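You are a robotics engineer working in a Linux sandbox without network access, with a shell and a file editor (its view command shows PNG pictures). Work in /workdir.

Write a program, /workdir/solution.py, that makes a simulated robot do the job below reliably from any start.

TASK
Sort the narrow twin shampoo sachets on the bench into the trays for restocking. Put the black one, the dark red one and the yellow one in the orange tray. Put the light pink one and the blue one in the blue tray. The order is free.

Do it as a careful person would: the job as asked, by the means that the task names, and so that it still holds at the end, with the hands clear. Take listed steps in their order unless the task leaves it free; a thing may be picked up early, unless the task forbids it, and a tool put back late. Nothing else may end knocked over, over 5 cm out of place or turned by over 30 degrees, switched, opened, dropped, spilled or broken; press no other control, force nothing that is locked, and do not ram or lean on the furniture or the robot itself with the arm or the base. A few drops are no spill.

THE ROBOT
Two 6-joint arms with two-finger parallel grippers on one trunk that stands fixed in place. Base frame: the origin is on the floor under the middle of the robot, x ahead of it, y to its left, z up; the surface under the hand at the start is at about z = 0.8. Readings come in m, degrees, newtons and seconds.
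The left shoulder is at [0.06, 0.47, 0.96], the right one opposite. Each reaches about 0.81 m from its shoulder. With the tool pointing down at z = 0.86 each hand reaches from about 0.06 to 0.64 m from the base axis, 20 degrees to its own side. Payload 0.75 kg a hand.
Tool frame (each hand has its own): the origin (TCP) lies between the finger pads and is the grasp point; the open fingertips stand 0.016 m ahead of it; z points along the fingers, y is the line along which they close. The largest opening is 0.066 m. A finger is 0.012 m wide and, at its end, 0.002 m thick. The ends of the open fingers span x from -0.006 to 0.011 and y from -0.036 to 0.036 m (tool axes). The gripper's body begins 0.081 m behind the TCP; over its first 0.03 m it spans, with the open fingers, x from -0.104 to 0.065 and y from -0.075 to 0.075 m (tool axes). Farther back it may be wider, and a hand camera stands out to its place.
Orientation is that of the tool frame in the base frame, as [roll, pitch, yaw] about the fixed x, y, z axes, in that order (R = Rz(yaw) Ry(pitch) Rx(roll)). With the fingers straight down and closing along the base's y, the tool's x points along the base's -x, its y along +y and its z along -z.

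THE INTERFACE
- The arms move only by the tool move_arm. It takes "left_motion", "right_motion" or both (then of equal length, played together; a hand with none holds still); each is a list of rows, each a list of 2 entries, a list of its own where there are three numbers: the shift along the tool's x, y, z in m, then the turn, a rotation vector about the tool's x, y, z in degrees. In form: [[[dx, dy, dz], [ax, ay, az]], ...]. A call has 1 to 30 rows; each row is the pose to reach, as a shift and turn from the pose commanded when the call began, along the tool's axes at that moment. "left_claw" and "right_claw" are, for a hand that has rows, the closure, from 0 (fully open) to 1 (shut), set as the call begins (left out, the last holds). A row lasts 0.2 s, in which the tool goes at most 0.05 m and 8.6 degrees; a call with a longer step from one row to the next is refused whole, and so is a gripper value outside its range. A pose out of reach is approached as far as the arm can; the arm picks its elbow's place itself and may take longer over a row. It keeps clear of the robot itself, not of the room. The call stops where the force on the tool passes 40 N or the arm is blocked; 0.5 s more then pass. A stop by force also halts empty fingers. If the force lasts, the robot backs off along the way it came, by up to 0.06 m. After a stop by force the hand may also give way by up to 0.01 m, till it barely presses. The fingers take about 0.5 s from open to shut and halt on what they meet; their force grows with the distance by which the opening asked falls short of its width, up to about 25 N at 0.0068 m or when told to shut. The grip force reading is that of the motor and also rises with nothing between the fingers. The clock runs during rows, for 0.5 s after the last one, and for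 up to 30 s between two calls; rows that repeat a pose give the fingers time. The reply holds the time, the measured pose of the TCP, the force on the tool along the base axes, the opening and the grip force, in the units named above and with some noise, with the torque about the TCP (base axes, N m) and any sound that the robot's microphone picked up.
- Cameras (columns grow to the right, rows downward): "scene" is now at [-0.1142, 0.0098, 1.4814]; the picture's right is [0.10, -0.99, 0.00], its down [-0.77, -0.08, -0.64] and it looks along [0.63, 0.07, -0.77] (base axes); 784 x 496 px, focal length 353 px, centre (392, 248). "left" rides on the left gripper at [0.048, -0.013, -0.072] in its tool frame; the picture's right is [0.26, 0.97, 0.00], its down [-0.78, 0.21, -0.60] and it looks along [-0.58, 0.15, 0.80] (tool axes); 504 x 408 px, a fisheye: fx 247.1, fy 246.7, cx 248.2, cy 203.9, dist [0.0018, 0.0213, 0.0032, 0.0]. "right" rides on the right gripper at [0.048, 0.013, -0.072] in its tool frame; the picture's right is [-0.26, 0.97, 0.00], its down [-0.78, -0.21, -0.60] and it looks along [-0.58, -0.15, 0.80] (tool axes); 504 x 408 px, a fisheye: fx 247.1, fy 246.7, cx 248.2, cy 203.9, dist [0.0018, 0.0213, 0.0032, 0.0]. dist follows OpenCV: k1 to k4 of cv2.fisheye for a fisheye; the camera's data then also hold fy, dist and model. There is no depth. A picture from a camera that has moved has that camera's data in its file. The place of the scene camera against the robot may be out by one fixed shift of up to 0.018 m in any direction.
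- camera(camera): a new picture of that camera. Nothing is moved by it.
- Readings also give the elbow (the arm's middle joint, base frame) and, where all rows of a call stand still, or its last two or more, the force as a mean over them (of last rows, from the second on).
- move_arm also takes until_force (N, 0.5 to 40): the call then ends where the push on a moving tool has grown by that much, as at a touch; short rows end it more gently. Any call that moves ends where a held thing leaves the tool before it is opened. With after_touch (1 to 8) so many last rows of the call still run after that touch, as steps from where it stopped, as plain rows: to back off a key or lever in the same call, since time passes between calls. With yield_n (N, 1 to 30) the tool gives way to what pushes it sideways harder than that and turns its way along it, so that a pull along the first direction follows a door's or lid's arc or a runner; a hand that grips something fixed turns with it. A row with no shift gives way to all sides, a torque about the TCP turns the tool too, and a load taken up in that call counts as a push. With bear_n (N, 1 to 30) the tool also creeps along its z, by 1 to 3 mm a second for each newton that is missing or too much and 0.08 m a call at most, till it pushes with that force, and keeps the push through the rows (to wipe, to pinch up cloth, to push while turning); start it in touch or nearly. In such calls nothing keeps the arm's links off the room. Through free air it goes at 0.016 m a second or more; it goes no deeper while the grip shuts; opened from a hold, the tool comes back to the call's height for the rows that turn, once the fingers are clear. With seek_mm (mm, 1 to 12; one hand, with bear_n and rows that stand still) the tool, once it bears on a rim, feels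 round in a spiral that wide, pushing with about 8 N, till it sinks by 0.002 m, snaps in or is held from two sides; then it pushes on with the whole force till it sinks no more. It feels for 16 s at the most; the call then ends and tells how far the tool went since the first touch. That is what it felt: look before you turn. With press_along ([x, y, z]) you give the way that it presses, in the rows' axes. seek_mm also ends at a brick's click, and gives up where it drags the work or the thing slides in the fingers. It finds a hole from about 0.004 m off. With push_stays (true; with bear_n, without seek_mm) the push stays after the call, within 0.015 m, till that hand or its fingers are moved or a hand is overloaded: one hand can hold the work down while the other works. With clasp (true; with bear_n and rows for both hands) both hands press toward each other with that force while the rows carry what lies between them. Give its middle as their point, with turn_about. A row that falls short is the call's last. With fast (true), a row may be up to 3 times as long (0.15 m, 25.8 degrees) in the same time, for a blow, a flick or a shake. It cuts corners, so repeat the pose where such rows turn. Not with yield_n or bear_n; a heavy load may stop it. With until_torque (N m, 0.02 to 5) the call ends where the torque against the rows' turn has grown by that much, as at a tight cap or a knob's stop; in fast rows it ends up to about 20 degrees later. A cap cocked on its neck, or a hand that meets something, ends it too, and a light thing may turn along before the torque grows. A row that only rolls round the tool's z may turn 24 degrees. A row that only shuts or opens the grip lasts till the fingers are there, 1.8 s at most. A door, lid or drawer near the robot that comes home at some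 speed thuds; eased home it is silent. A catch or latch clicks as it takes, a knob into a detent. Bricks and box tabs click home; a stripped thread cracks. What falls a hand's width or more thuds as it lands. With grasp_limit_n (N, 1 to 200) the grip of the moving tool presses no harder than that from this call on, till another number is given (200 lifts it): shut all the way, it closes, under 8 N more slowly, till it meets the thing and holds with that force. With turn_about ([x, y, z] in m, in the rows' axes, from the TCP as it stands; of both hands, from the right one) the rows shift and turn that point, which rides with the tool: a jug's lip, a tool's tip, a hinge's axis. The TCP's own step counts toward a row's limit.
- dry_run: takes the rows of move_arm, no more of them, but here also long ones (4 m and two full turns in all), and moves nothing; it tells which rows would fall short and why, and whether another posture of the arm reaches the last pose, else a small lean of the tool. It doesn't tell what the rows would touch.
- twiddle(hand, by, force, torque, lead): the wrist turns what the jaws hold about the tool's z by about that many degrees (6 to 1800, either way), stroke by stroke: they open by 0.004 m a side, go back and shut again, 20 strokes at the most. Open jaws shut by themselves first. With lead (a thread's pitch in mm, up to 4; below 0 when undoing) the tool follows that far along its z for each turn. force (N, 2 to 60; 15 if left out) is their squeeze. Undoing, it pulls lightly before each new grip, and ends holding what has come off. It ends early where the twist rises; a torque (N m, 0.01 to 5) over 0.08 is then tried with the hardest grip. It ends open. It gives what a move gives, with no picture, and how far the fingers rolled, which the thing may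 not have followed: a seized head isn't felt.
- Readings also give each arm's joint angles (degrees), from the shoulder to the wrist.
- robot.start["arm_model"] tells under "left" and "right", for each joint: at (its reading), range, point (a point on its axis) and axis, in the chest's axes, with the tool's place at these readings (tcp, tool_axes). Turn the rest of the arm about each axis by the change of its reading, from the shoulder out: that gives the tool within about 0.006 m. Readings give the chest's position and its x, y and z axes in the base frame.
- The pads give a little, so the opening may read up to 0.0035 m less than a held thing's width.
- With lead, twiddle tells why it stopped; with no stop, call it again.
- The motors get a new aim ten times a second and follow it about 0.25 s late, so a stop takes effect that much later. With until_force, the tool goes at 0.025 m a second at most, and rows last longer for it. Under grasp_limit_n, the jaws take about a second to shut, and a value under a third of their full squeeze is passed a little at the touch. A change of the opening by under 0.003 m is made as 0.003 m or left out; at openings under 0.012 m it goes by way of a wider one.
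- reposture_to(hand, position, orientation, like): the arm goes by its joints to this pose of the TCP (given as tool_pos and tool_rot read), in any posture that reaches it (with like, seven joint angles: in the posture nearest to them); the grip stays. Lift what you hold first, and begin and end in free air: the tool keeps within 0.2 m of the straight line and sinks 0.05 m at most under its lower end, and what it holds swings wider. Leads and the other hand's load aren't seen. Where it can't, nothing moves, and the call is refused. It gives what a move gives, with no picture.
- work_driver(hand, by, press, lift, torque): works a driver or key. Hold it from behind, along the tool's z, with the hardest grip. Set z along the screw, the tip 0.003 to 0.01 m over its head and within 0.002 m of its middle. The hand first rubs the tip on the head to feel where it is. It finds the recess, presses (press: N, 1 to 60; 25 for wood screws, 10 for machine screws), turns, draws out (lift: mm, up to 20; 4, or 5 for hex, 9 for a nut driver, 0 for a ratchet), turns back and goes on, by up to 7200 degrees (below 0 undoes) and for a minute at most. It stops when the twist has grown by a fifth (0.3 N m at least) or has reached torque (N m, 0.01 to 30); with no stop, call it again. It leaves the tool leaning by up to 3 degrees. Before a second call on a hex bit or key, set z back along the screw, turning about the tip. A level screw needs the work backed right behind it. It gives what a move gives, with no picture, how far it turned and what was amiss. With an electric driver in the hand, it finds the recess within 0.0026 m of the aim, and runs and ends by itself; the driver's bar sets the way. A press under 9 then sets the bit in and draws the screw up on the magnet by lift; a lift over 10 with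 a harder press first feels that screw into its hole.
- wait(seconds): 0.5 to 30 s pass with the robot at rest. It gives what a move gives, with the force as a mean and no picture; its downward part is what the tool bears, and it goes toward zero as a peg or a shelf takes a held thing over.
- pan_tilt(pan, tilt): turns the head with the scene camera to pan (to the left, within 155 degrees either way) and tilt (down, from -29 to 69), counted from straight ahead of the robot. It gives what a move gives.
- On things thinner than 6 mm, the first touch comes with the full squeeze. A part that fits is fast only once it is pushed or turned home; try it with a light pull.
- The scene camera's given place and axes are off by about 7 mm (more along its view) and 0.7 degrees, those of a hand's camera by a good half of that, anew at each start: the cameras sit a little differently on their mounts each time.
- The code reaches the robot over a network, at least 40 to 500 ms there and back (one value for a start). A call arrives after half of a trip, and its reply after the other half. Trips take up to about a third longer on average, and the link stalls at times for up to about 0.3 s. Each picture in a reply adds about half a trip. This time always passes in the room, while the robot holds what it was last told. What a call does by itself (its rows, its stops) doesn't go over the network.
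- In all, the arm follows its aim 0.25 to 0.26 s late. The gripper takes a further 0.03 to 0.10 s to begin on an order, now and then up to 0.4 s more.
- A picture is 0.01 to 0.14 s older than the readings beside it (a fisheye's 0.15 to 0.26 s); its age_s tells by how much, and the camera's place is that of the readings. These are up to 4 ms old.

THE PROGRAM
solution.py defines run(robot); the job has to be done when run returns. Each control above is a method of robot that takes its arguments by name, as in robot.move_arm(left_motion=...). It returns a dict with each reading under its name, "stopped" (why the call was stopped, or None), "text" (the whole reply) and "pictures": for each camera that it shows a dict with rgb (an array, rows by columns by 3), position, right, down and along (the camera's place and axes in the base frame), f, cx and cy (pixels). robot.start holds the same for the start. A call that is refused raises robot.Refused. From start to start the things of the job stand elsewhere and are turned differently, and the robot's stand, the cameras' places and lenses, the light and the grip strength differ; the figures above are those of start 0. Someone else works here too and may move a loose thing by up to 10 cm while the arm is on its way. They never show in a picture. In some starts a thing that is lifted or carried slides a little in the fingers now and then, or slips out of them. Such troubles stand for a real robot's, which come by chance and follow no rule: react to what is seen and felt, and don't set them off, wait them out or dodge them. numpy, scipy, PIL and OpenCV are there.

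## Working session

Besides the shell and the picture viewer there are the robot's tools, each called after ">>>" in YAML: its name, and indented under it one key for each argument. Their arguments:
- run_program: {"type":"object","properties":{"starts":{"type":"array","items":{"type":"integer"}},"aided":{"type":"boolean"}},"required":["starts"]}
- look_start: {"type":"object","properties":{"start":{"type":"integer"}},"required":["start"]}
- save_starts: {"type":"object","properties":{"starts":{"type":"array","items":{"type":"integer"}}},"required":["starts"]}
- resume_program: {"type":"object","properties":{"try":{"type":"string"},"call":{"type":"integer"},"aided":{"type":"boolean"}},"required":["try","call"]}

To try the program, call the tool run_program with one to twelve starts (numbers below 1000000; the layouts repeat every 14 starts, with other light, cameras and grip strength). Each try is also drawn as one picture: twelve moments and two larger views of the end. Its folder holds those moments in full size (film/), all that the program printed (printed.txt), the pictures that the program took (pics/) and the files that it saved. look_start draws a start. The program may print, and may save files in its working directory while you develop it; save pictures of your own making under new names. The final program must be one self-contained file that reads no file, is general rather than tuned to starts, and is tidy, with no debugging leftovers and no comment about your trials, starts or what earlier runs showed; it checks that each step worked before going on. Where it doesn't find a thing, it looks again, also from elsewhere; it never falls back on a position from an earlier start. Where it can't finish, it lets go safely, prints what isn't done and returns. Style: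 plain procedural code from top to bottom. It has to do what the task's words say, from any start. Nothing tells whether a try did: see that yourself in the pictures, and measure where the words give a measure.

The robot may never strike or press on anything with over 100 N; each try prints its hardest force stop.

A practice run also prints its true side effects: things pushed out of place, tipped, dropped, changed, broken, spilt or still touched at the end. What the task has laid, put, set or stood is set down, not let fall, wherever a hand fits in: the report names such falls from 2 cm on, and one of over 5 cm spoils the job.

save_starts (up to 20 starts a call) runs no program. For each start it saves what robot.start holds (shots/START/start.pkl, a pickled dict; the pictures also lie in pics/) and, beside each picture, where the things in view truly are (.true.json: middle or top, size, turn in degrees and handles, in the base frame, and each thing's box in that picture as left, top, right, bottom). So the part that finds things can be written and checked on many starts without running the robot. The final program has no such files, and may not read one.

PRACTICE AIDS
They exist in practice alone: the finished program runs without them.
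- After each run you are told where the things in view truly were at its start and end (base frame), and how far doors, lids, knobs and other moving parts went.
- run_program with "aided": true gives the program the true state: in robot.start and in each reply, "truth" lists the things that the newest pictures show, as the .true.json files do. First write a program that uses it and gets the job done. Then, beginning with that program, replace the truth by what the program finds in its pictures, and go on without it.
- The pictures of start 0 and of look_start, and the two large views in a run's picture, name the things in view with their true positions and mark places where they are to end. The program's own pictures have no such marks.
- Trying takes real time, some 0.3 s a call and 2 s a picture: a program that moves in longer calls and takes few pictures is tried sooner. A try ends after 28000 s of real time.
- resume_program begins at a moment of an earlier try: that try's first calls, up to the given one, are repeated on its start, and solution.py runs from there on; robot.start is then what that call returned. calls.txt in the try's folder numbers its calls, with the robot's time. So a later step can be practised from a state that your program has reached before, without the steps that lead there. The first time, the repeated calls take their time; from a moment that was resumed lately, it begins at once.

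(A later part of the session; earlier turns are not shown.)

View /workdir/my/h0.png

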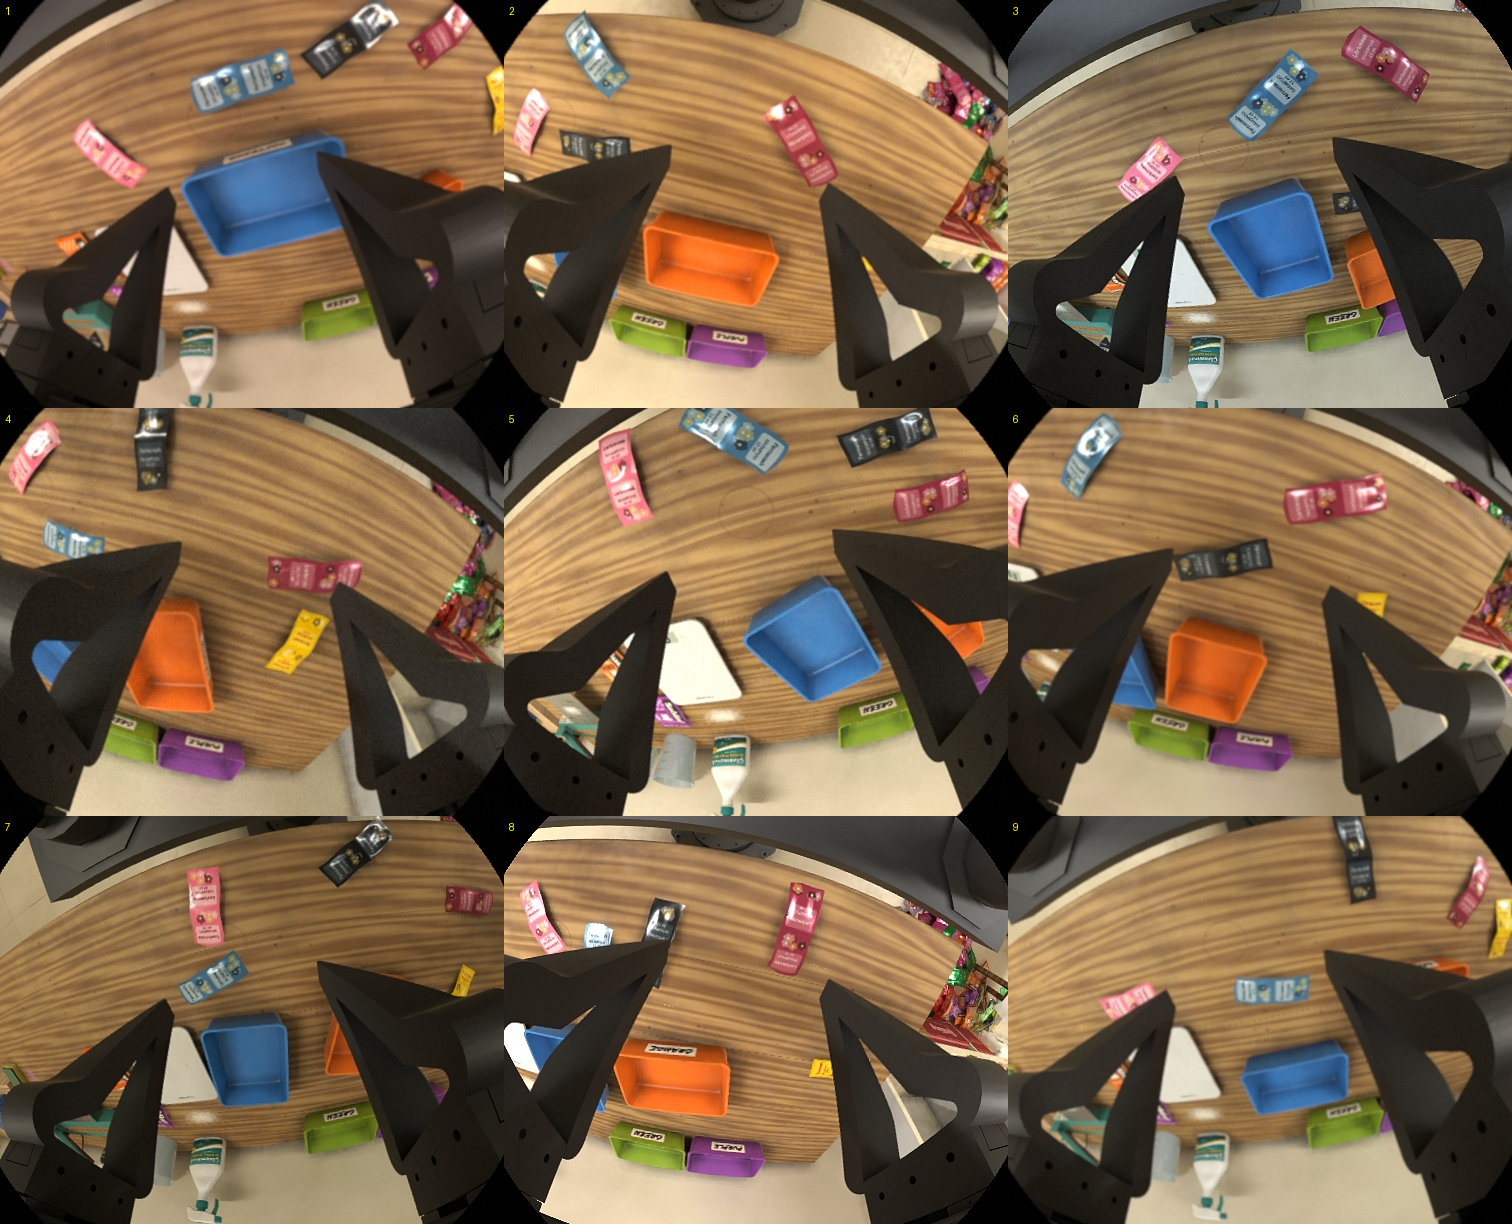

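```bash
cd /workdir; python3 -c "
import json,pickle
for s in range(20):
    st=pickle.load(open(f'shots/{s}/start.pkl','rb'))
    th={}
    for c in ['scene','left','right']:
        for t in json.load(open(f'shots/{s}/pics/000_{c}.true.json'))['things']:
            th[(t['name'],tuple(t.get('centre',t.get('top',(0,0,0)))))]=t
    p=st['pictures']['scene']
    print(s, 'cam',p['position'].round(3),p['f'],st['head pan, tilt'],st['left_tool_pos'],st['right_tool_pos'])
    if s<16:
      for k,t in sorted(th.items(),key=lambda kv:(kv[0][0],-kv[0][1][1])):
        if 'size' in t: print('    ',t['name'][:14],t['centre'],t['size'],t['yaw'])
        elif s==1: print('   ',t)
"
```

```text
0 cam [-0.114  0.01   1.481] 353.3 [6.0, 50.4] [0.2979, 0.2948, 1.1643] [0.2896, -0.0123, 1.0439]
     orange powder  [0.605, 0.175, 0.83] [0.205, 0.145, 0.06] 97.0
     shampoo twin s [0.546, 0.472, 0.808] [0.048, 0.13, 0.017] -23.0
     shampoo twin s [0.325, 0.374, 0.809] [0.048, 0.14, 0.018] 107.0
     shampoo twin s [0.346, 0.211, 0.809] [0.043, 0.14, 0.018] 93.0
     shampoo twin s [0.281, -0.04, 0.808] [0.048, 0.13, 0.017] 95.0
     shampoo twin s [0.263, -0.227, 0.808] [0.048, 0.13, 0.017] 80.0
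     softener tray [0.579, -0.046, 0.83] [0.205, 0.145, 0.06] 3.0
1 cam [-1.060e-01 -1.000e-03  1.492e+00] 317.4 [-0.3, 44.4] [0.3461, 0.2354, 1.0946] [0.3406, -0.0963, 1.0455]
     kitchen scale [0.6, -0.335, 0.809] [0.17, 0.22, 0.018] -90.0
    {'name': 'kitchen scale tare button', 'centre': [0.514, -0.39, 0.819], 'handles': [[0.514, -0.39, 0.821]], 'moves': 'slides', 'axis': [0.0, 0.0, -1.0], 'now': -0.0, 'shut_open': [0.0, 0.002]}
     orange powder  [0.606, 0.166, 0.83] [0.205, 0.145, 0.06] -73.0
     shampoo twin s [0.4, 0.375, 0.808] [0.048, 0.13, 0.017] 115.0
     shampoo twin s [0.282, 0.221, 0.809] [0.048, 0.14, 0.018] 35.0
     shampoo twin s [0.288, 0.065, 0.809] [0.043, 0.14, 0.018] -150.0
     shampoo twin s [0.324, -0.086, 0.808] [0.048, 0.13, 0.017] -175.0
     shampoo twin s [0.368, -0.306, 0.808] [0.048, 0.13, 0.017] 118.0
     softener tray [0.482, -0.081, 0.83] [0.205, 0.145, 0.06] -85.0
2 cam [-0.12   0.006  1.474] 298.7 [4.0, 55.0] [0.3336, 0.1186, 1.0458] [0.3375, -0.1078, 1.0448]
     orange powder  [0.604, 0.111, 0.83] [0.205, 0.145, 0.06] 90.0
     shampoo twin s [0.555, 0.411, 0.808] [0.048, 0.13, 0.017] 68.0
     shampoo twin s [0.378, 0.204, 0.809] [0.048, 0.14, 0.018] -42.0
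     shampoo twin s [0.45, -0.111, 0.809] [0.043, 0.14, 0.018] 3.0
     shampoo twin s [0.309, -0.113, 0.808] [0.048, 0.13, 0.017] 135.0
     shampoo twin s [0.433, -0.256, 0.808] [0.048, 0.13, 0.017] 56.0
     softener tray [0.661, -0.132, 0.83] [0.205, 0.145, 0.06] 171.0
3 cam [-0.115  0.005  1.48 ] 403.9 [3.3, 51.3] [0.2779, 0.2205, 1.1321] [0.289, -0.0276, 1.0452]
     orange powder  [0.654, 0.173, 0.83] [0.205, 0.145, 0.06] 15.0
     shampoo twin s [0.471, 0.511, 0.808] [0.048, 0.13, 0.017] 72.0
     shampoo twin s [0.28, 0.165, 0.809] [0.048, 0.14, 0.018] 146.0
     shampoo twin s [0.491, 0.137, 0.809] [0.043, 0.14, 0.018] 0.0
     shampoo twin s [0.303, -0.004, 0.808] [0.048, 0.13, 0.017] -144.0
     shampoo twin s [0.369, -0.213, 0.808] [0.048, 0.13, 0.017] -154.0
     softener tray [0.53, -0.037, 0.83] [0.205, 0.145, 0.06] -170.0
4 cam [-0.107 -0.028  1.496] 293.3 [-15.6, 41.6] [0.3339, 0.1183, 1.0459] [0.3323, -0.1212, 1.0458]
     orange powder  [0.587, 0.044, 0.83] [0.205, 0.145, 0.06] -161.0
     shampoo twin s [0.513, 0.249, 0.808] [0.048, 0.13, 0.017] -98.0
     shampoo twin s [0.388, 0.229, 0.809] [0.048, 0.14, 0.018] 16.0
     shampoo twin s [0.267, -0.034, 0.809] [0.043, 0.14, 0.018] 101.0
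     shampoo twin s [0.437, -0.152, 0.808] [0.048, 0.13, 0.017] 174.0
     shampoo twin s [0.31, -0.249, 0.808] [0.048, 0.13, 0.017] 47.0
     softener tray [0.656, -0.197, 0.83] [0.205, 0.145, 0.06] 48.0
5 cam [-0.122  0.026  1.476] 310.6 [16.8, 53.6] [0.3158, 0.161, 1.0459] [0.3364, -0.1099, 1.0451]
     kitchen scale [0.6, -0.335, 0.809] [0.17, 0.22, 0.018] -90.0
     orange powder  [0.625, 0.149, 0.83] [0.205, 0.145, 0.06] -150.0
     shampoo twin s [0.349, 0.341, 0.808] [0.048, 0.13, 0.017] -64.0
     shampoo twin s [0.392, 0.137, 0.809] [0.048, 0.14, 0.018] -172.0
     shampoo twin s [0.302, 0.076, 0.809] [0.043, 0.14, 0.018] -169.0
     shampoo twin s [0.26, -0.115, 0.808] [0.048, 0.13, 0.017] -52.0
     shampoo twin s [0.258, -0.268, 0.808] [0.048, 0.13, 0.017] 81.0
     softener tray [0.585, -0.083, 0.83] [0.205, 0.145, 0.06] 21.0
6 cam [-0.103 -0.002  1.498] 302.3 [-0.8, 41.1] [0.3229, 0.1465, 1.0464] [0.2755, -0.0905, 1.0676]
     orange powder  [0.618, 0.123, 0.83] [0.205, 0.145, 0.06] 176.0
     shampoo twin s [0.465, 0.357, 0.808] [0.048, 0.13, 0.017] 103.0
     shampoo twin s [0.286, 0.233, 0.809] [0.048, 0.14, 0.018] -152.0
     shampoo twin s [0.411, 0.105, 0.809] [0.043, 0.14, 0.018] 22.0
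     shampoo twin s [0.289, -0.119, 0.808] [0.048, 0.13, 0.017] 53.0
     shampoo twin s [0.393, -0.307, 0.808] [0.048, 0.13, 0.017] 63.0
     softener tray [0.66, -0.076, 0.83] [0.205, 0.145, 0.06] 14.0
7 cam [-0.116 -0.013  1.48 ] 314.3 [-8.0, 51.4] [0.2904, 0.0031, 1.0437] [0.3174, -0.2731, 1.1239]
     orange powder  [0.561, -0.107, 0.83] [0.205, 0.145, 0.06] 165.0
     shampoo twin s [0.351, 0.157, 0.809] [0.048, 0.14, 0.018] -7.0
     shampoo twin s [0.554, 0.139, 0.808] [0.048, 0.13, 0.017] 58.0
     shampoo twin s [0.251, -0.087, 0.809] [0.043, 0.14, 0.018] -147.0
     shampoo twin s [0.294, -0.345, 0.808] [0.048, 0.13, 0.017] -102.0
     shampoo twin s [0.418, -0.375, 0.808] [0.048, 0.13, 0.017] -164.0
     softener tray [0.596, -0.349, 0.83] [0.205, 0.145, 0.06] -7.0
8 cam [-0.122 -0.005  1.472] 395.1 [-3.6, 56.4] [0.2682, 0.1107, 1.0719] [0.278, -0.0821, 1.0824]
     orange powder  [0.591, 0.058, 0.83] [0.205, 0.145, 0.06] -83.0
     shampoo twin s [0.527, 0.389, 0.808] [0.048, 0.13, 0.017] -171.0
     shampoo twin s [0.288, 0.203, 0.809] [0.048, 0.14, 0.018] -90.0
     shampoo twin s [0.351, 0.008, 0.809] [0.043, 0.14, 0.018] -101.0
     shampoo twin s [0.395, -0.091, 0.808] [0.048, 0.13, 0.017] 90.0
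     shampoo twin s [0.33, -0.21, 0.808] [0.048, 0.13, 0.017] -62.0
     softener tray [0.627, -0.177, 0.83] [0.205, 0.145, 0.06] -177.0
9 cam [-0.112 -0.015  1.486] 367.6 [-9.0, 47.8] [0.3399, 0.1012, 1.0451] [0.3071, -0.177, 1.1033]
     orange powder  [0.527, 0.079, 0.83] [0.205, 0.145, 0.06] -90.0
     shampoo twin s [0.419, 0.329, 0.808] [0.048, 0.13, 0.017] 90.0
     shampoo twin s [0.341, 0.224, 0.809] [0.048, 0.14, 0.018] 55.0
     shampoo twin s [0.271, -0.009, 0.809] [0.043, 0.14, 0.018] 93.0
     shampoo twin s [0.463, -0.178, 0.808] [0.048, 0.13, 0.017] 169.0
     shampoo twin s [0.418, -0.451, 0.808] [0.048, 0.13, 0.017] 2.0
     softener tray [0.67, -0.168, 0.83] [0.205, 0.145, 0.06] 91.0
10 cam [-0.116  0.016  1.481] 400.2 [10.3, 50.9] [0.3392, 0.2452, 1.0467] [0.2882, -0.0313, 1.0443]
     orange powder  [0.639, 0.179, 0.83] [0.205, 0.145, 0.06] -116.0
     shampoo twin s [0.486, 0.443, 0.808] [0.048, 0.13, 0.017] 56.0
     shampoo twin s [0.325, 0.34, 0.809] [0.048, 0.14, 0.018] -49.0
     shampoo twin s [0.429, 0.16, 0.809] [0.043, 0.14, 0.018] -157.0
     shampoo twin s [0.333, 0.027, 0.808] [0.048, 0.13, 0.017] -168.0
     shampoo twin s [0.385, -0.279, 0.808] [0.048, 0.13, 0.017] 19.0
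     softener tray [0.588, -0.067, 0.83] [0.205, 0.145, 0.06] -14.0
11 cam [-0.12   0.037  1.483] 382.1 [22.7, 49.3] [0.3395, 0.245, 1.0816] [0.2885, -0.0297, 1.0445]
     orange powder  [0.571, 0.158, 0.83] [0.205, 0.145, 0.06] -7.0
     shampoo twin s [0.537, 0.438, 0.808] [0.048, 0.13, 0.017] -59.0
     shampoo twin s [0.336, 0.286, 0.809] [0.048, 0.14, 0.018] 57.0
     shampoo twin s [0.291, 0.113, 0.809] [0.043, 0.14, 0.018] -162.0
     shampoo twin s [0.443, -0.01, 0.808] [0.048, 0.13, 0.017] -116.0
     shampoo twin s [0.373, -0.148, 0.808] [0.048, 0.13, 0.017] -134.0
     softener tray [0.615, -0.065, 0.83] [0.205, 0.145, 0.06] -96.0
12 cam [-0.131 -0.022  1.467] 326.3 [-16.2, 60.2] [0.3375, 0.1075, 1.0456] [0.3333, -0.1187, 1.0456]
     kitchen scale [0.6, -0.385, 0.809] [0.17, 0.22, 0.018] -90.0
     orange powder  [0.609, 0.101, 0.83] [0.205, 0.145, 0.06] -82.0
     shampoo twin s [0.434, 0.291, 0.808] [0.048, 0.13, 0.017] 153.0
     shampoo twin s [0.415, 0.103, 0.809] [0.048, 0.14, 0.018] 149.0
     shampoo twin s [0.277, 0.079, 0.809] [0.043, 0.14, 0.018] 51.0
     shampoo twin s [0.261, -0.096, 0.808] [0.048, 0.13, 0.017] -179.0
     shampoo twin s [0.311, -0.408, 0.808] [0.048, 0.13, 0.017] -14.0
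     softener tray [0.564, -0.112, 0.83] [0.205, 0.145, 0.06] 1.0
13 cam [-0.118  0.026  1.481] 321.9 [16.1, 50.9] [0.3138, 0.1647, 1.1008] [0.3379, -0.106, 1.0452]
     kitchen scale [0.6, -0.335, 0.809] [0.17, 0.22, 0.018] -90.0
     orange powder  [0.667, 0.218, 0.83] [0.205, 0.145, 0.06] -163.0
     shampoo twin s [0.543, 0.417, 0.808] [0.048, 0.13, 0.017] 67.0
     shampoo twin s [0.261, 0.225, 0.809] [0.048, 0.14, 0.018] -6.0
     shampoo twin s [0.371, 0.047, 0.809] [0.043, 0.14, 0.018] 74.0
     shampoo twin s [0.39, -0.101, 0.808] [0.048, 0.13, 0.017] -87.0
     shampoo twin s [0.247, -0.192, 0.808] [0.048, 0.13, 0.017] 152.0
     softener tray [0.594, -0.107, 0.83] [0.205, 0.145, 0.06] 162.0
14 cam [-0.122  0.011  1.473] 327.2 [7.3, 55.8] [0.3109, 0.2805, 1.1294] [0.2884, -0.0302, 1.0444]
     orange powder  [0.605, 0.175, 0.83] [0.205, 0.145, 0.06] 97.0
     shampoo twin s [0.546, 0.472, 0.808] [0.048, 0.13, 0.017] -23.0
     shampoo twin s [0.325, 0.374, 0.809] [0.048, 0.14, 0.018] 107.0
     shampoo twin s [0.346, 0.211, 0.809] [0.043, 0.14, 0.018] 93.0
     shampoo twin s [0.281, -0.04, 0.808] [0.048, 0.13, 0.017] 95.0
     shampoo twin s [0.263, -0.227, 0.808] [0.048, 0.13, 0.017] 80.0
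     softener tray [0.579, -0.046, 0.83] [0.205, 0.145, 0.06] 3.0
15 cam [-0.12   0.     1.474] 369.8 [0.3, 55.3] [0.3383, 0.2465, 1.0916] [0.2837, -0.0593, 1.0453]
     orange powder  [0.606, 0.166, 0.83] [0.205, 0.145, 0.06] -73.0
     shampoo twin s [0.4, 0.375, 0.808] [0.048, 0.13, 0.017] 115.0
     shampoo twin s [0.282, 0.221, 0.809] [0.048, 0.14, 0.018] 35.0
     shampoo twin s [0.288, 0.065, 0.809] [0.043, 0.14, 0.018] -150.0
     shampoo twin s [0.324, -0.086, 0.808] [0.048, 0.13, 0.017] -175.0
     shampoo twin s [0.368, -0.306, 0.808] [0.048, 0.13, 0.017] 118.0
     softener tray [0.482, -0.081, 0.83] [0.205, 0.145, 0.06] -85.0
16 cam [-0.11   0.031  1.494] 324.0 [17.6, 43.2] [0.2603, 0.1283, 1.1027] [0.2603, -0.1286, 1.0945]
17 cam [-0.118  0.009  1.476] 400.2 [6.0, 53.5] [0.337, 0.2481, 1.047] [0.2888, -0.0282, 1.0451]
18 cam [-0.115 -0.009  1.481] 378.8 [-5.7, 50.9] [0.3267, 0.1368, 1.0458] [0.3659, -0.2022, 1.0462]
19 cam [-0.126  0.019  1.47 ] 364.9 [13.2, 58.0] [0.3225, 0.1472, 1.0459] [0.3381, -0.1044, 1.0452]
```

```bash
mkdir -p /workdir/dev; cd /workdir/dev; cat > lib0.py <<'EOF'
import numpy as np, cv2, pickle, time
from scipy.spatial.transform import Rotation as Rot
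np.set_printoptions(precision=4, suppress=True, linewidth=200)
def pose_of(r, hand):
    return np.array(r[hand+'_tool_pos']), Rot.from_euler('xyz', r[hand+'_tool_rot'], degrees=True).as_matrix()
def down(yaw, pitch=0):
    # tool x along heading yaw (deg), fingers down; pitch leans the fingers toward -x of the tool
    a=np.radians(yaw); x=np.array([np.cos(a),np.sin(a),0]); z=np.array([0,0,-1.]); y=np.cross(z,x)
    return np.column_stack([x,y,z])@Rot.from_euler('y',-pitch,degrees=True).as_matrix()
class S: pass
def go(robot, st, hand, p, R, step=0.04, dstep=7.5, hold=0, **kw):
    p0,R0=pose_of(st.r,hand)
    d=R0.T@(np.array(p)-p0); rv=Rot.from_matrix(R0.T@R).as_rotvec(degrees=True)
    n=int(max(1,np.ceil(np.linalg.norm(d)/step),np.ceil(np.linalg.norm(rv)/dstep)))
    rows=[[list(d*(i+1)/n),list(rv*(i+1)/n)] for i in range(n)]
    rows+= [rows[-1]]*hold
    st.r=robot.move_arm(**{hand+'_motion':rows[:30]},**kw)
    st.log.append(st.r)
    p1,R1=pose_of(st.r,hand)
    print('go',hand,np.array(p),'err',(p1-p)*1000,'rot',Rot.from_matrix(R1@R.T).as_rotvec(degrees=True).round(1),'F',st.r[hand+'_wrist_force'],'open',st.r[hand+'_opening'],st.r[hand+'_finger_force'],'stop',st.r['stopped'],'t',st.r['time_s'],list(st.r.get('pictures',{})))
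    return st.r
def cam(robot,st,c):
    r=robot.camera(camera=c); st.log.append(r); return r
EOF
cat > e1.py <<'EOF'
def run(robot):
    st=S(); st.r=robot.start; st.log=[robot.start]
    print(robot.start['truth'])
    go(robot,st,'left',[0.25,0.45,1.15],down(180))
    print(st.r['text']); print(st.r.keys())
    go(robot,st,'right',[0.25,-0.45,1.15],down(180))
    r=cam(robot,st,'scene'); print(r['text']); print(r.keys())
    r=robot.dry_run(right_motion=[[[-0.5,0,0],[0,0,0]]]); print(r)
    c=np.array([0.281,-0.04]); yaw=185
    for z in [1.0,0.93,0.88,0.85]:
        go(robot,st,'right',[*c,z],down(yaw))
        go(robot,st,'right',[*c,z],down(yaw))
        cam(robot,st,'right')
    cam(robot,st,'scene')
    go(robot,st,'right',[*c,0.79],down(yaw),until_force=5)
    print(st.r['text'])
    cam(robot,st,'right')
    st.r=robot.move_arm(right_motion=[[[0,0,-0.002],[0,0,0]]]*2); print(st.r['text'])
    st.r=robot.move_arm(right_motion=[[[0,0,0],[0,0,0]]]*5,right_claw=1,grasp_limit_n=6); print(st.r['text'])
    cam(robot,st,'right')
    go(robot,st,'right',[*c,0.92],down(yaw))
    cam(robot,st,'right'); cam(robot,st,'scene')
    go(robot,st,'right',[*c,0.92],down(120,0))
    go(robot,st,'left',[0.28,0.17,0.97],down(90,40))
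    cam(robot,st,'left')
    go(robot,st,'right',[*c,0.83],down(120,0))
    go(robot,st,'right',[*c,0.80],down(120,0),until_force=5)
    st.r=robot.move_arm(right_motion=[[[0,0,0],[0,0,0]]]*3,right_claw=0); print(st.r['text'])
    cam(robot,st,'right')
    go(robot,st,'right',[*c,0.95],down(120,0))
    pickle.dump(st.log,open('log.pkl','wb'))
EOF
cat lib0.py e1.py > ../solution.py
```

```text
(no output)
```

>>> run_program:
  starts: [0]
  aided: true

```text
start 0: the program ran to its end; ended at 38 s after 33 calls; force stops 0; side effects: none; picture: runs/002_start0/film.png
truly, at the start (base frame, m): shampoo twin sachet middle [0.281, -0.04, 0.808], turned 95.0 degrees; softener tray middle [0.579, -0.046, 0.83], turned 3.0 degrees; shampoo twin sachet middle [0.325, 0.374, 0.809], turned 107.0 degrees; orange powder tray middle [0.605, 0.175, 0.83], turned 97.0 degrees; shampoo twin sachet middle [0.263, -0.227, 0.808], turned 80.0 degrees; shampoo twin sachet middle [0.346, 0.211, 0.809], turned 93.0 degrees; shampoo twin sachet middle [0.546, 0.472, 0.808], turned -23.0 degrees
truly, at the end (base frame, m): shampoo twin sachet middle [0.267, -0.05, 0.805]; softener tray middle [0.579, -0.046, 0.83], turned 3.0 degrees; shampoo twin sachet middle [0.325, 0.374, 0.809], turned 107.0 degrees; orange powder tray middle [0.605, 0.175, 0.83], turned 97.0 degrees; shampoo twin sachet middle [0.263, -0.227, 0.808], turned 80.0 degrees; shampoo twin sachet middle [0.346, 0.211, 0.809], turned 93.0 degrees; kitchen scale tare button middle [0.514, -0.34, 0.819], slid to -0.0 (shut 0.0, open 0.002); kitchen scale middle [0.6, -0.285, 0.809], turned -90.0 degrees
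truly, parts that move: kitchen scale tare button slides from 0 (shut) to 2 (open) mm: -0 at the start, -0 to -0 on the way, -0 at the end
-0.02, 0.08, -0.04]
left_opening: 0.0659
left_finger_force: 0.1
left_joint angles: [5.7, -28.6, 0.0, 99.7, 0.4, 109.2, 5.8]
left_elbow: [-0.031, 0.4791, 1.252]
right_tool_pos: [0.2819, -0.0396, 0.8203]
right_tool_rot: [-179.8, 0.2, -174.8]
right_wrist_force: [1.9, 3.2, 1.2]
right_mean force: [0.71, 1.22, -0.29]
right_ft_torque: [-0.33, 0.16, 0.05]
right_opening: 0.002
right_finger_force: 14.2
right_joint angles: [62.8, 35.8, 0.0, 83.9, -0.2, 60.4, 57.7]
right_elbow: [0.162, -0.271, 1.168]
right joints allow a turn about the tool's z of: [110.0, -230.0]
chest position: [0.0001, 0.0002, 0.96]
chest axes: [[1.0, 0.0, 0.0], [0.0, 1.0, -0.0001], [0.0, 0.0001, 1.0]]
head pan, tilt: [6.0, 50.4]
go right [ 0.281 -0.04   0.92 ] err [ -0.4  -1.7 -14.4] rot [-1.6  0.9 -0.1] F [-0.9, -1.9, -8.5] open 0.002 14.3 stop None t 24.9 []
go right [ 0.281 -0.04   0.92 ] err [ 0.6 -0.2  2.1] rot [ 0.1 -0.1  0.3] F [2.7, 2.9, -6.5] open 0.002 14.0 stop None t 27.6 []
go left [0.28 0.17 0.97] err [-1.1  5.7 -2.3] rot [0.8 0.  0.1] F [-7.6, 7.8, -0.6] open 0.0659 0.0 stop None t 30.8 []
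go right [ 0.281 -0.04   0.83 ] err [ 2.8  6.1 21.5] rot [ 2.3 -1.1 -0. ] F [1.9, 3.8, 5.9] open 0.002 14.1 stop None t 32.1 []
go right [ 0.281 -0.04   0.8  ] err [ 1.9  3.3 20.6] rot [ 0.9 -0.6 -0. ] F [-0.5, -2.8, -1.2] open 0.002 13.8 stop stopped in row 2 (right hand): the force on the tool changed by as much as was asked; the commanded pose now lies on the row's line, as far along as the tool got t 34.4 []
time_s: 36.0
left_tool_pos: [0.2797, 0.1736, 0.9682]
left_tool_rot: [179.9, 39.4, 90.0]
left_wrist_force: [0.1, -2.0, 0.0]
left_mean force: [1.11, -1.75, 0.17]
left_ft_torque: [-0.01, -0.14, 0.09]
left_opening: 0.0659
left_finger_force: 0.1
left_joint angles: [37.7, -8.7, 0.0, 127.2, 45.4, 44.6, -80.8]
left_elbow: [0.0709, 0.4621, 1.266]
right_tool_pos: [0.2818, -0.0387, 0.8204]
right_tool_rot: [179.6, -0.2, 120.0]
right_wrist_force: [1.5, 3.2, -0.5]
right_mean force: [0.5, 0.84, -0.52]
right_ft_torque: [-0.09, -0.03, 0.01]
right_opening: 0.0659
right_finger_force: 0.1
right_joint angles: [62.8, 35.6, 0.0, 84.2, 0.0, 59.7, 122.8]
right_elbow: [0.162, -0.2721, 1.169]
right joints allow a turn about the tool's z of: [50.0, -290.0]
chest position: [0.0001, 0.0001, 0.96]
chest axes: [[1.0, 0.0, 0.0], [0.0, 1.0, 0.0], [0.0, 0.0, 1.0]]
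head pan, tilt: [6.0, 50.4]
go right [ 0.281 -0.04   0.95 ] err [ -0.5  -1.5 -13.3] rot [-1.3  0.6 -0.1] F [-0.8, -2.9, -8.2] open 0.0659 0.1 stop None t 37.5 []
```

```bash
cd /workdir; ls runs runs/002_start0 runs/002_start0/pics; grep -E '^(go|\{|dict)' runs/002_start0/printed.txt | cut -c1-420; cat runs/002_start0/calls.txt | cut -c1-150 | head -40
```

```text
runs:
002_start0

runs/002_start0:
calls.txt
film
film.png
log.pkl
pics
printed.txt
solution.py

runs/002_start0/pics:
000_left.json
000_left.png
000_right.json
000_right.png
000_scene.json
000_scene.png
003_scene.json
003_scene.png
007_right.json
007_right.png
011_right.json
011_right.png
014_right.json
014_right.png
017_right.json
017_right.png
018_scene.json
018_scene.png
020_right.json
020_right.png
024_right.json
024_right.png
026_right.json
026_right.png
027_scene.json
027_scene.png
031_left.json
031_left.png
036_right.json
036_right.png
go left [0.25 0.45 1.15] err [ 2.7 -2.   0.4] rot [-0.3  0.  -0.2] F [9.6, -2.1, 9.1] open 0.0659 0.0 stop None t 1.6 []
dict_keys(['stopped', 'text', 'time_s', 'left_tool_pos', 'left_tool_rot', 'left_wrist_force', 'left_ft_torque', 'left_opening', 'left_finger_force', 'left_joint angles', 'left_elbow', 'right_tool_pos', 'right_tool_rot', 'right_wrist_force', 'right_ft_torque', 'right_opening', 'right_finger_force', 'right_joint angles', 'right_elbow', "left joints allow a turn about the tool's z of", 'chest position', 'chest axes', 'h
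go right [ 0.25 -0.45  1.15] err [ 0.4 -1.2 -5.3] rot [ 0.9  0.7 -0. ] F [2.6, 0.4, -7.0] open 0.0659 0.1 stop None t 4.6 []
dict_keys(['stopped', 'text', 'taken', 'truth', 'pictures'])
{'stopped': None, 'text': 'right hand would fall short: row 1 (row 1: joint 5 at its end (1 is at the shoulder); short by 0.226 m and 0.0 degrees; no clear posture reaches the last pose from here)', 'right hand would fall short': 'row 1 (row 1: joint 5 at its end (1 is at the shoulder); short by 0.226 m and 0.0 degrees; no clear posture reaches the last pose from here)', 'truth': [{'name': 'shampoo twin sachet', 'cen
go right [ 0.281 -0.04   1.   ] err [ 1.2 -4.8  4.7] rot [-0.5 -0.7  0.1] F [-8.9, -18.8, -6.8] open 0.0659 0.1 stop None t 7.6 []
go right [ 0.281 -0.04   1.   ] err [ 0.6 -0.2 -0.5] rot [-0.3 -0.   0.1] F [-8.1, -15.5, -3.7] open 0.0659 0.0 stop None t 8.4 []
go right [ 0.281 -0.04   0.93 ] err [0.2 4.6 4.5] rot [ 0.5 -0.4  0.1] F [3.3, 4.7, 7.1] open 0.0659 0.1 stop None t 9.6 []
go right [ 0.281 -0.04   0.93 ] err [-1.7  0.5 -2.8] rot [-0.   0.3 -0.1] F [2.8, 7.6, 5.7] open 0.0659 0.0 stop None t 10.4 []
go right [ 0.281 -0.04   0.88 ] err [0.2 1.3 3.6] rot [ 0.4  0.1 -0.2] F [1.6, 4.4, 6.1] open 0.0659 0.1 stop None t 11.6 []
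go right [ 0.281 -0.04   0.88 ] err [ 0.2 -0.6 -1.1] rot [ 0.1 -0.1 -0.1] F [2.3, 4.6, 5.9] open 0.0659 0.0 stop None t 12.4 []
go right [ 0.281 -0.04   0.85 ] err [ 1.2 -0.4  0.9] rot [-0.2 -0.2 -0.1] F [2.1, 4.6, 6.3] open 0.0659 0.1 stop None t 13.3 []
go right [ 0.281 -0.04   0.85 ] err [ 0.7 -0.5 -1.2] rot [-0.2 -0.1 -0.1] F [1.0, 2.8, 6.2] open 0.0659 0.0 stop None t 14.1 []
go right [ 0.281 -0.04   0.79 ] err [ 0.9  0.9 29.5] rot [-0.1 -0.2  0.1] F [-2.8, -7.2, -0.3] open 0.0659 0.1 stop stopped in row 2 (right hand): the force on the tool changed by as much as was asked; the commanded pose now lies on the row's line, as far along as the tool got t 16.6 []
go right [ 0.281 -0.04   0.92 ] err [ -0.4  -1.7 -14.4] rot [-1.6  0.9 -0.1] F [-0.9, -1.9, -8.5] open 0.002 14.3 stop None t 24.9 []
go right [ 0.281 -0.04   0.92 ] err [ 0.6 -0.2  2.1] rot [ 0.1 -0.1  0.3] F [2.7, 2.9, -6.5] open 0.002 14.0 stop None t 27.6 []
go left [0.28 0.17 0.97] err [-1.1  5.7 -2.3] rot [0.8 0.  0.1] F [-7.6, 7.8, -0.6] open 0.0659 0.0 stop None t 30.8 []
go right [ 0.281 -0.04   0.83 ] err [ 2.8  6.1 21.5] rot [ 2.3 -1.1 -0. ] F [1.9, 3.8, 5.9] open 0.002 14.1 stop None t 32.1 []
go right [ 0.281 -0.04   0.8  ] err [ 1.9  3.3 20.6] rot [ 0.9 -0.6 -0. ] F [-0.5, -2.8, -1.2] open 0.002 13.8 stop stopped in row 2 (right hand): the force on the tool changed by as much as was asked; the commanded pose now lies on the row's line, as far along as the tool got t 34.4 []
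go right [ 0.281 -0.04   0.95 ] err [ -0.5  -1.5 -13.3] rot [-1.3  0.6 -0.1] F [-0.8, -2.9, -8.2] open 0.0659 0.1 stop None t 37.5 []
1 1.6 s move_arm
2 4.6 s move_arm
3 4.7 s camera
4 4.8 s dry_run
5 7.6 s move_arm
6 8.4 s move_arm
7 8.5 s camera
8 9.6 s move_arm
9 10.4 s move_arm
10 10.5 s camera
11 11.6 s move_arm
12 12.4 s move_arm
13 12.4 s camera
14 13.3 s move_arm
15 14.1 s move_arm
16 14.2 s camera
17 14.3 s camera
18 16.6 s move_arm
19 16.7 s camera
20 17.8 s move_arm
21 23.6 s move_arm
22 23.6 s camera
23 24.9 s move_arm
24 25.0 s camera
25 25.1 s camera
26 27.6 s move_arm
27 30.8 s move_arm
28 30.8 s camera
29 32.1 s move_arm
30 34.4 s move_arm
31 36.0 s move_arm
32 36.1 s camera
33 37.5 s move_arm
```

View /workdir/runs/002_start0/film.png

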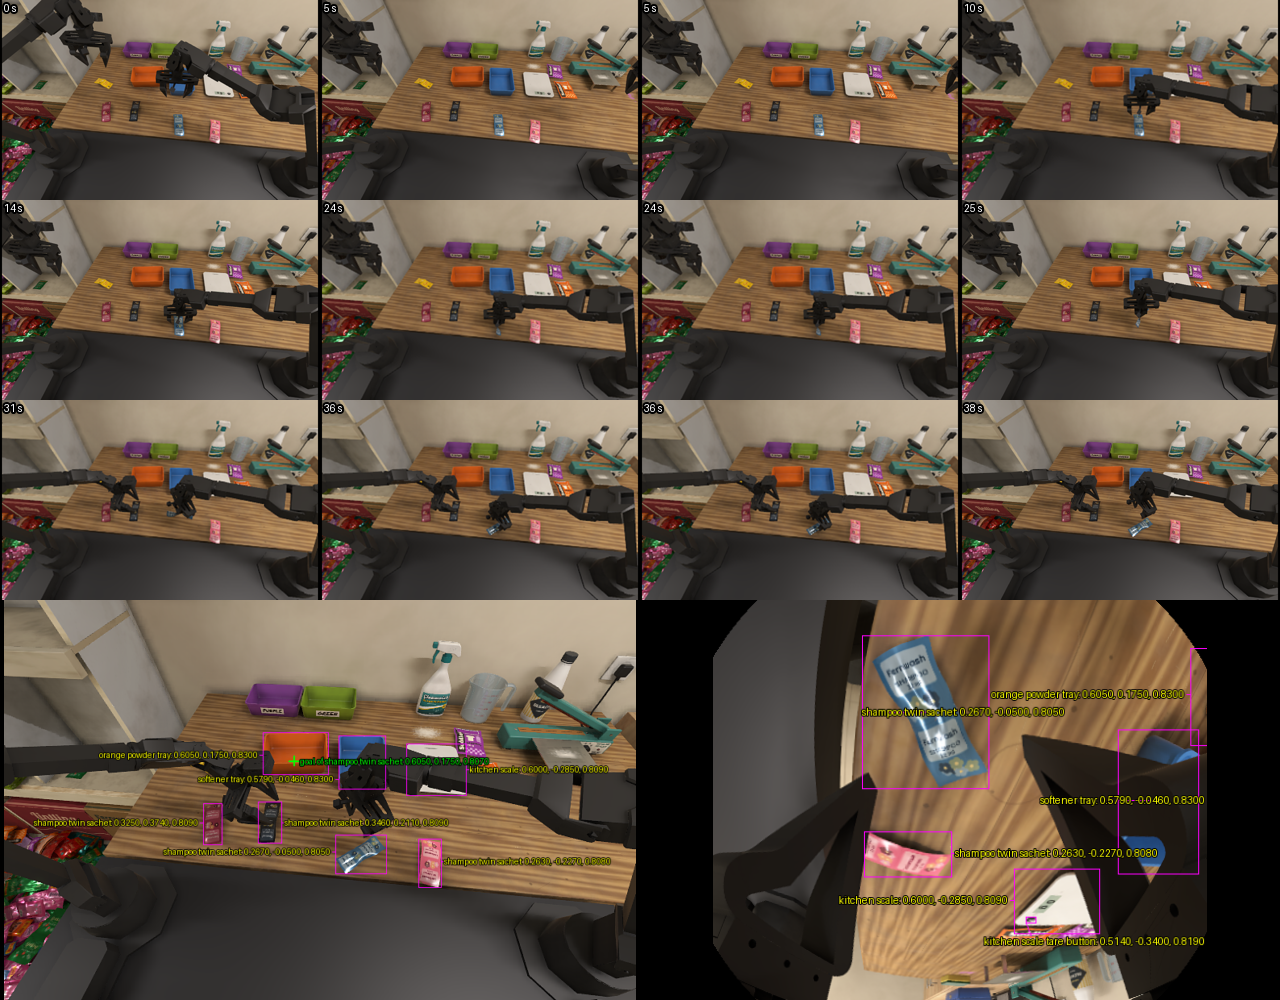

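```bash
cd /workdir; cat > dev/mont.py <<'EOF'
import sys
from PIL import Image, ImageDraw
def mont(files,out,cols=3,scale=1.0):
    ims=[Image.open(f).convert('RGB') for f in files]
    w=int(max(i.width for i in ims)*scale); h=int(max(i.height for i in ims)*scale)
    m=Image.new('RGB',(w*cols,h*((len(ims)+cols-1)//cols)))
    for k,(f,i) in enumerate(zip(files,ims)):
        i=i.resize((int(i.width*scale),int(i.height*scale)),Image.LANCZOS); ImageDraw.Draw(i).text((4,4),'/'.join(f.split('/')[-3::2]),fill=(255,255,0))
        m.paste(i,((k%cols)*w,(k//cols)*h))
    m.save(out)
if __name__=='__main__':
    mont(sys.argv[4:],sys.argv[1],int(sys.argv[2]),float(sys.argv[3]))
EOF
P=runs/002_start0/pics; python3 dev/mont.py my/a.png 3 1 $P/007_right.png $P/011_right.png $P/014_right.png $P/017_right.png $P/020_right.png $P/024_right.png $P/026_right.png $P/031_left.png $P/036_right.png
python3 -c "
import pickle
L=pickle.load(open('runs/002_start0/log.pkl','rb'))
for r in L:
    if 'pictures' in r and r['pictures']:
        print(list(r['pictures']), [ {k:v for k,v in t.items() if k not in ('name',)} for t in r['truth'] if abs(t['centre'][0]-0.28)<0.03 and abs(t['centre'][1]+0.04)<0.04])
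print(L[3]['text'],L[3]['taken'])
print(L[1].keys())
"
```

```text
['scene', 'right', 'left'] [{'centre': [0.281, -0.04, 0.808], 'size': [0.048, 0.13, 0.017], 'yaw': 95.0, 'tilt': 0, 'foot_top_z': [0.8, 0.817]}]
['scene'] [{'centre': [0.281, -0.04, 0.808], 'size': [0.048, 0.13, 0.017], 'yaw': 95.0, 'tilt': 0, 'foot_top_z': [0.8, 0.817]}]
['right'] [{'centre': [0.281, -0.04, 0.808], 'size': [0.048, 0.13, 0.017], 'yaw': 95.0, 'tilt': 0, 'foot_top_z': [0.8, 0.817]}]
['right'] [{'centre': [0.281, -0.04, 0.808], 'size': [0.048, 0.13, 0.017], 'yaw': 95.0, 'tilt': 0, 'foot_top_z': [0.8, 0.817]}]
['right'] [{'centre': [0.281, -0.04, 0.808], 'size': [0.048, 0.13, 0.017], 'yaw': 95.0, 'tilt': 0, 'foot_top_z': [0.8, 0.817]}]
['right'] [{'centre': [0.281, -0.04, 0.808], 'size': [0.048, 0.13, 0.017], 'yaw': 95.0, 'tilt': 0, 'foot_top_z': [0.8, 0.817]}]
['scene'] [{'centre': [0.281, -0.04, 0.808], 'size': [0.048, 0.13, 0.017], 'yaw': 95.0, 'tilt': 0, 'foot_top_z': [0.8, 0.817]}]
['right'] [{'centre': [0.281, -0.04, 0.808], 'size': [0.048, 0.13, 0.017], 'yaw': 95.0, 'tilt': 0, 'foot_top_z': [0.8, 0.817]}]
['right'] [{'centre': [0.281, -0.038, 0.811], 'corners': [[0.349, -0.031, 0.804], [0.218, -0.023, 0.809], [0.218, -0.052, 0.801], [0.333, -0.07, 0.803]], 'top_z': 0.824}]
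['right'] [{'centre': [0.278, -0.041, 0.896], 'corners': [[0.343, -0.051, 0.882], [0.22, -0.016, 0.896], [0.216, -0.035, 0.88], [0.32, -0.083, 0.889]], 'top_z': 0.91}]
['scene'] [{'centre': [0.278, -0.042, 0.896], 'corners': [[0.343, -0.051, 0.883], [0.22, -0.016, 0.896], [0.216, -0.034, 0.88], [0.319, -0.083, 0.889]], 'top_z': 0.911}]
['left'] [{'centre': [0.274, -0.038, 0.915], 'corners': [[0.28, 0.023, 0.916], [0.264, 0.023, 0.897], [0.252, -0.093, 0.908], [0.292, -0.103, 0.908]], 'top_z': 0.929}]
['right'] [{'centre': [0.266, -0.041, 0.805], 'corners': [[0.326, -0.079, 0.801], [0.243, 0.025, 0.801], [0.211, 0.0, 0.805], [0.287, -0.108, 0.802]], 'top_z': 0.812}]
taken 
dict_keys(['stopped', 'text', 'time_s', 'left_tool_pos', 'left_tool_rot', 'left_wrist_force', 'left_ft_torque', 'left_opening', 'left_finger_force', 'left_joint angles', 'left_elbow', 'right_tool_pos', 'right_tool_rot', 'right_wrist_force', 'right_ft_torque', 'right_opening', 'right_finger_force', 'right_joint angles', 'right_elbow', "left joints allow a turn about the tool's z of", 'chest position', 'chest axes', 'head pan, tilt', 'truth', 'pictures'])
```

View /workdir/my/a.png

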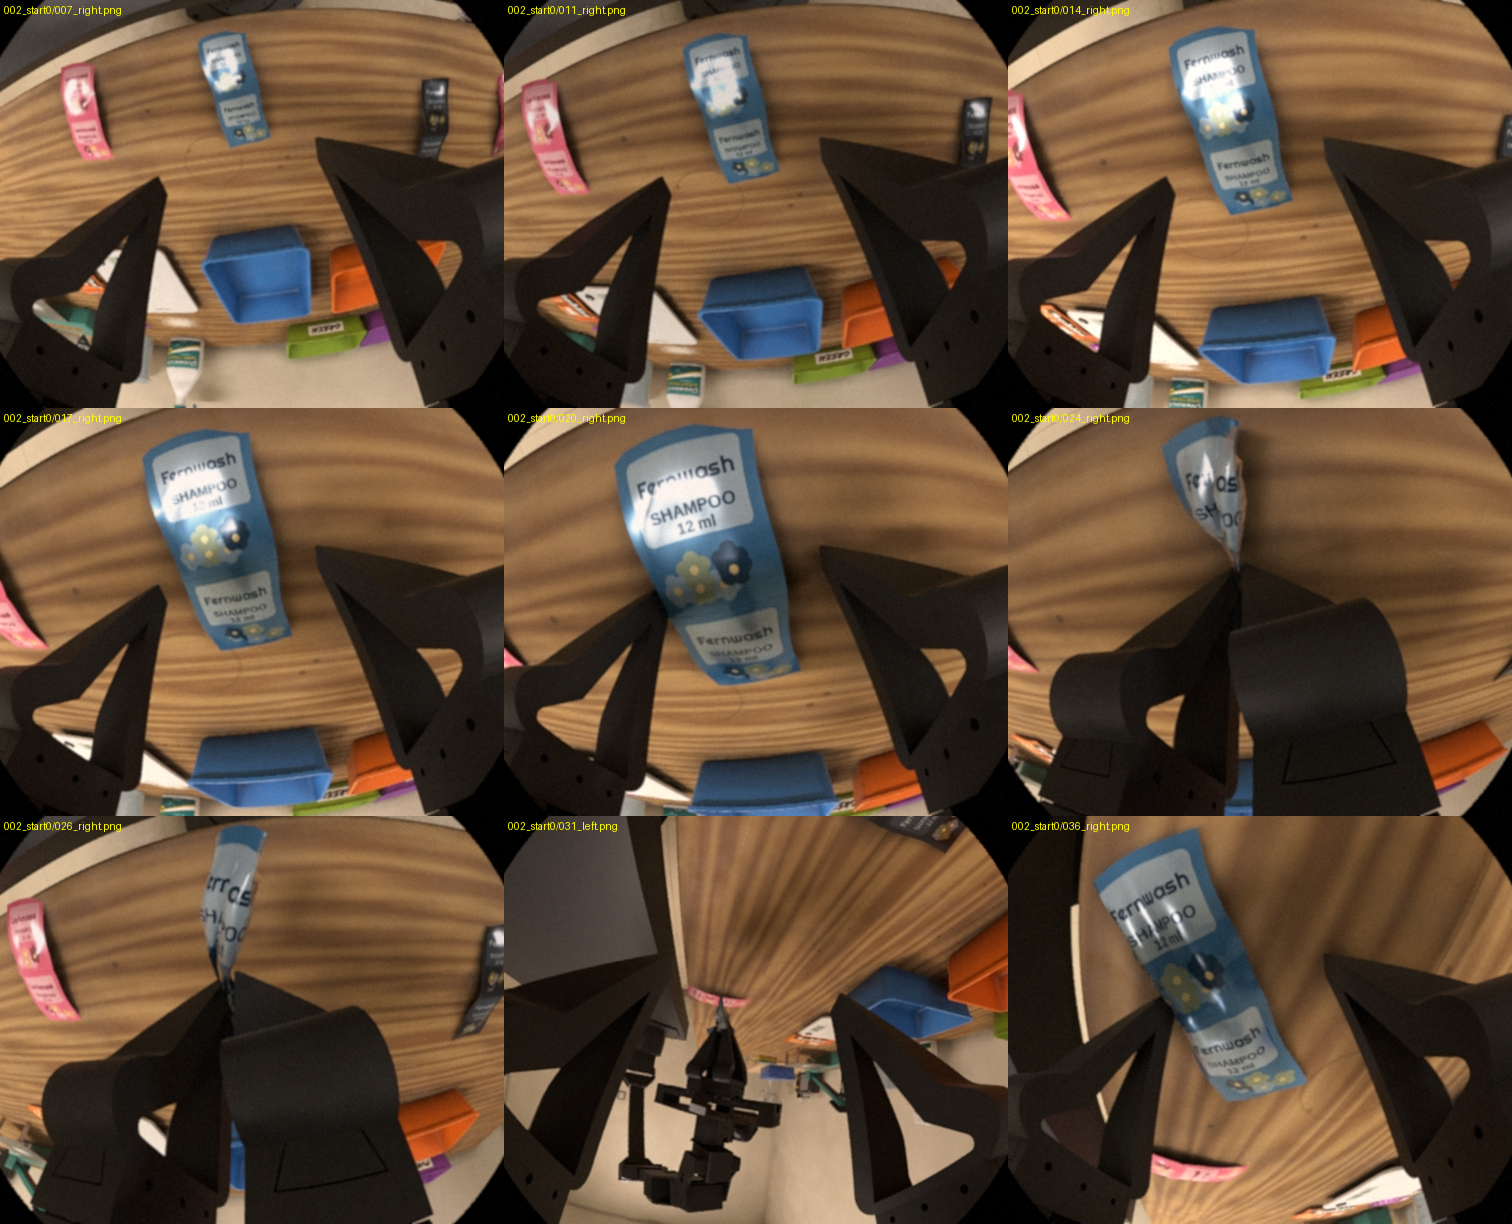

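```bash
cd /workdir/dev; cat > vis0.py <<'EOF'
import numpy as np, cv2, pickle, json
from scipy.spatial.transform import Rotation as Rot
np.set_printoptions(precision=4, suppress=True, linewidth=200)
def axes(pic): return np.array([pic['right'],pic['down'],pic['along']],float)
def project(pic,P):
    c=(np.asarray(P,float)-pic['position'])@axes(pic).T
    if pic.get('model')=='fisheye':
        r=np.hypot(c[...,0],c[...,1])+1e-9; th=np.arctan2(r,c[...,2]); k=pic['dist']; t2=th*th
        s=th*(1+t2*(k[0]+t2*(k[1]+t2*(k[2]+t2*k[3]))))/r
    else:
        s=1/np.maximum(c[...,2],1e-6)
    return np.stack([pic['cx']+pic['f']*s*c[...,0],pic['cy']+pic.get('fy',pic['f'])*s*c[...,1]],-1)
def rays(pic,uv):
    uv=np.asarray(uv,float)
    x=(uv[...,0]-pic['cx'])/pic['f']; y=(uv[...,1]-pic['cy'])/pic.get('fy',pic['f'])
    if pic.get('model')=='fisheye':
        d=np.hypot(x,y)+1e-9; k=pic['dist']; th=d.copy()
        for _ in range(10):
            t2=th*th; th=d/(1+t2*(k[0]+t2*(k[1]+t2*(k[2]+t2*k[3]))))
        c=np.stack([x/d*np.sin(th),y/d*np.sin(th),np.cos(th)],-1)
    else:
        c=np.stack([x,y,np.ones_like(x)],-1); c/=np.linalg.norm(c,axis=-1,keepdims=True)
    return c@axes(pic)
def ortho(pic,x0,x1,y0,y1,z,res):
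    xs=np.arange(x1,x0,-res); ys=np.arange(y1,y0,-res)
    P=np.stack([*np.meshgrid(xs,ys,indexing='ij'),np.full((len(xs),len(ys)),z)],-1)
    uv=project(pic,P).astype(np.float32)
    return cv2.remap(pic['rgb'],uv[...,0],uv[...,1],cv2.INTER_LINEAR),P
def load(s):
    st=pickle.load(open(f'/workdir/shots/{s}/start.pkl','rb')); th={}
    for c in ['scene','left','right']:
        for t in json.load(open(f'/workdir/shots/{s}/pics/000_{c}.true.json'))['things']:
            if 'size' in t: th[(t['name'],tuple(t['centre']))]=t
    return st,list(th.values())
def name_sachets(th):
    ss=[t for t in th if t['name'].startswith('shampoo')]; out={}
    rest=[]
    for t in ss:
        if t['size'][0]<0.045: out['black']=t
        elif t['size'][1]>0.135: out['red']=t
        else: rest.append(t)
    rest.sort(key=lambda t:-t['centre'][1])
    return out,rest
EOF
cat > t1.py <<'EOF'
from vis0 import *
ims=[]
for s in [0,2,4,5,7,9,11,13]:
    st,th=load(s)
    o,P=ortho(st['pictures']['scene'],0.1,0.95,-0.7,0.7,0.808,0.0022)
    o=o.copy()
    for t in th:
        c=t['centre']; cv2.circle(o,(int((0.7-c[1])/0.0022),int((0.95-c[0])/0.0022)),3,(0,255,0),-1)
    ims.append(o)
m=np.vstack([np.hstack(ims[i:i+2]) for i in range(0,8,2)])
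cv2.imwrite('../my/a.png',m[...,::-1]); print(m.shape)
EOF
python3 t1.py
```

```text
(1548, 1274, 3)
```

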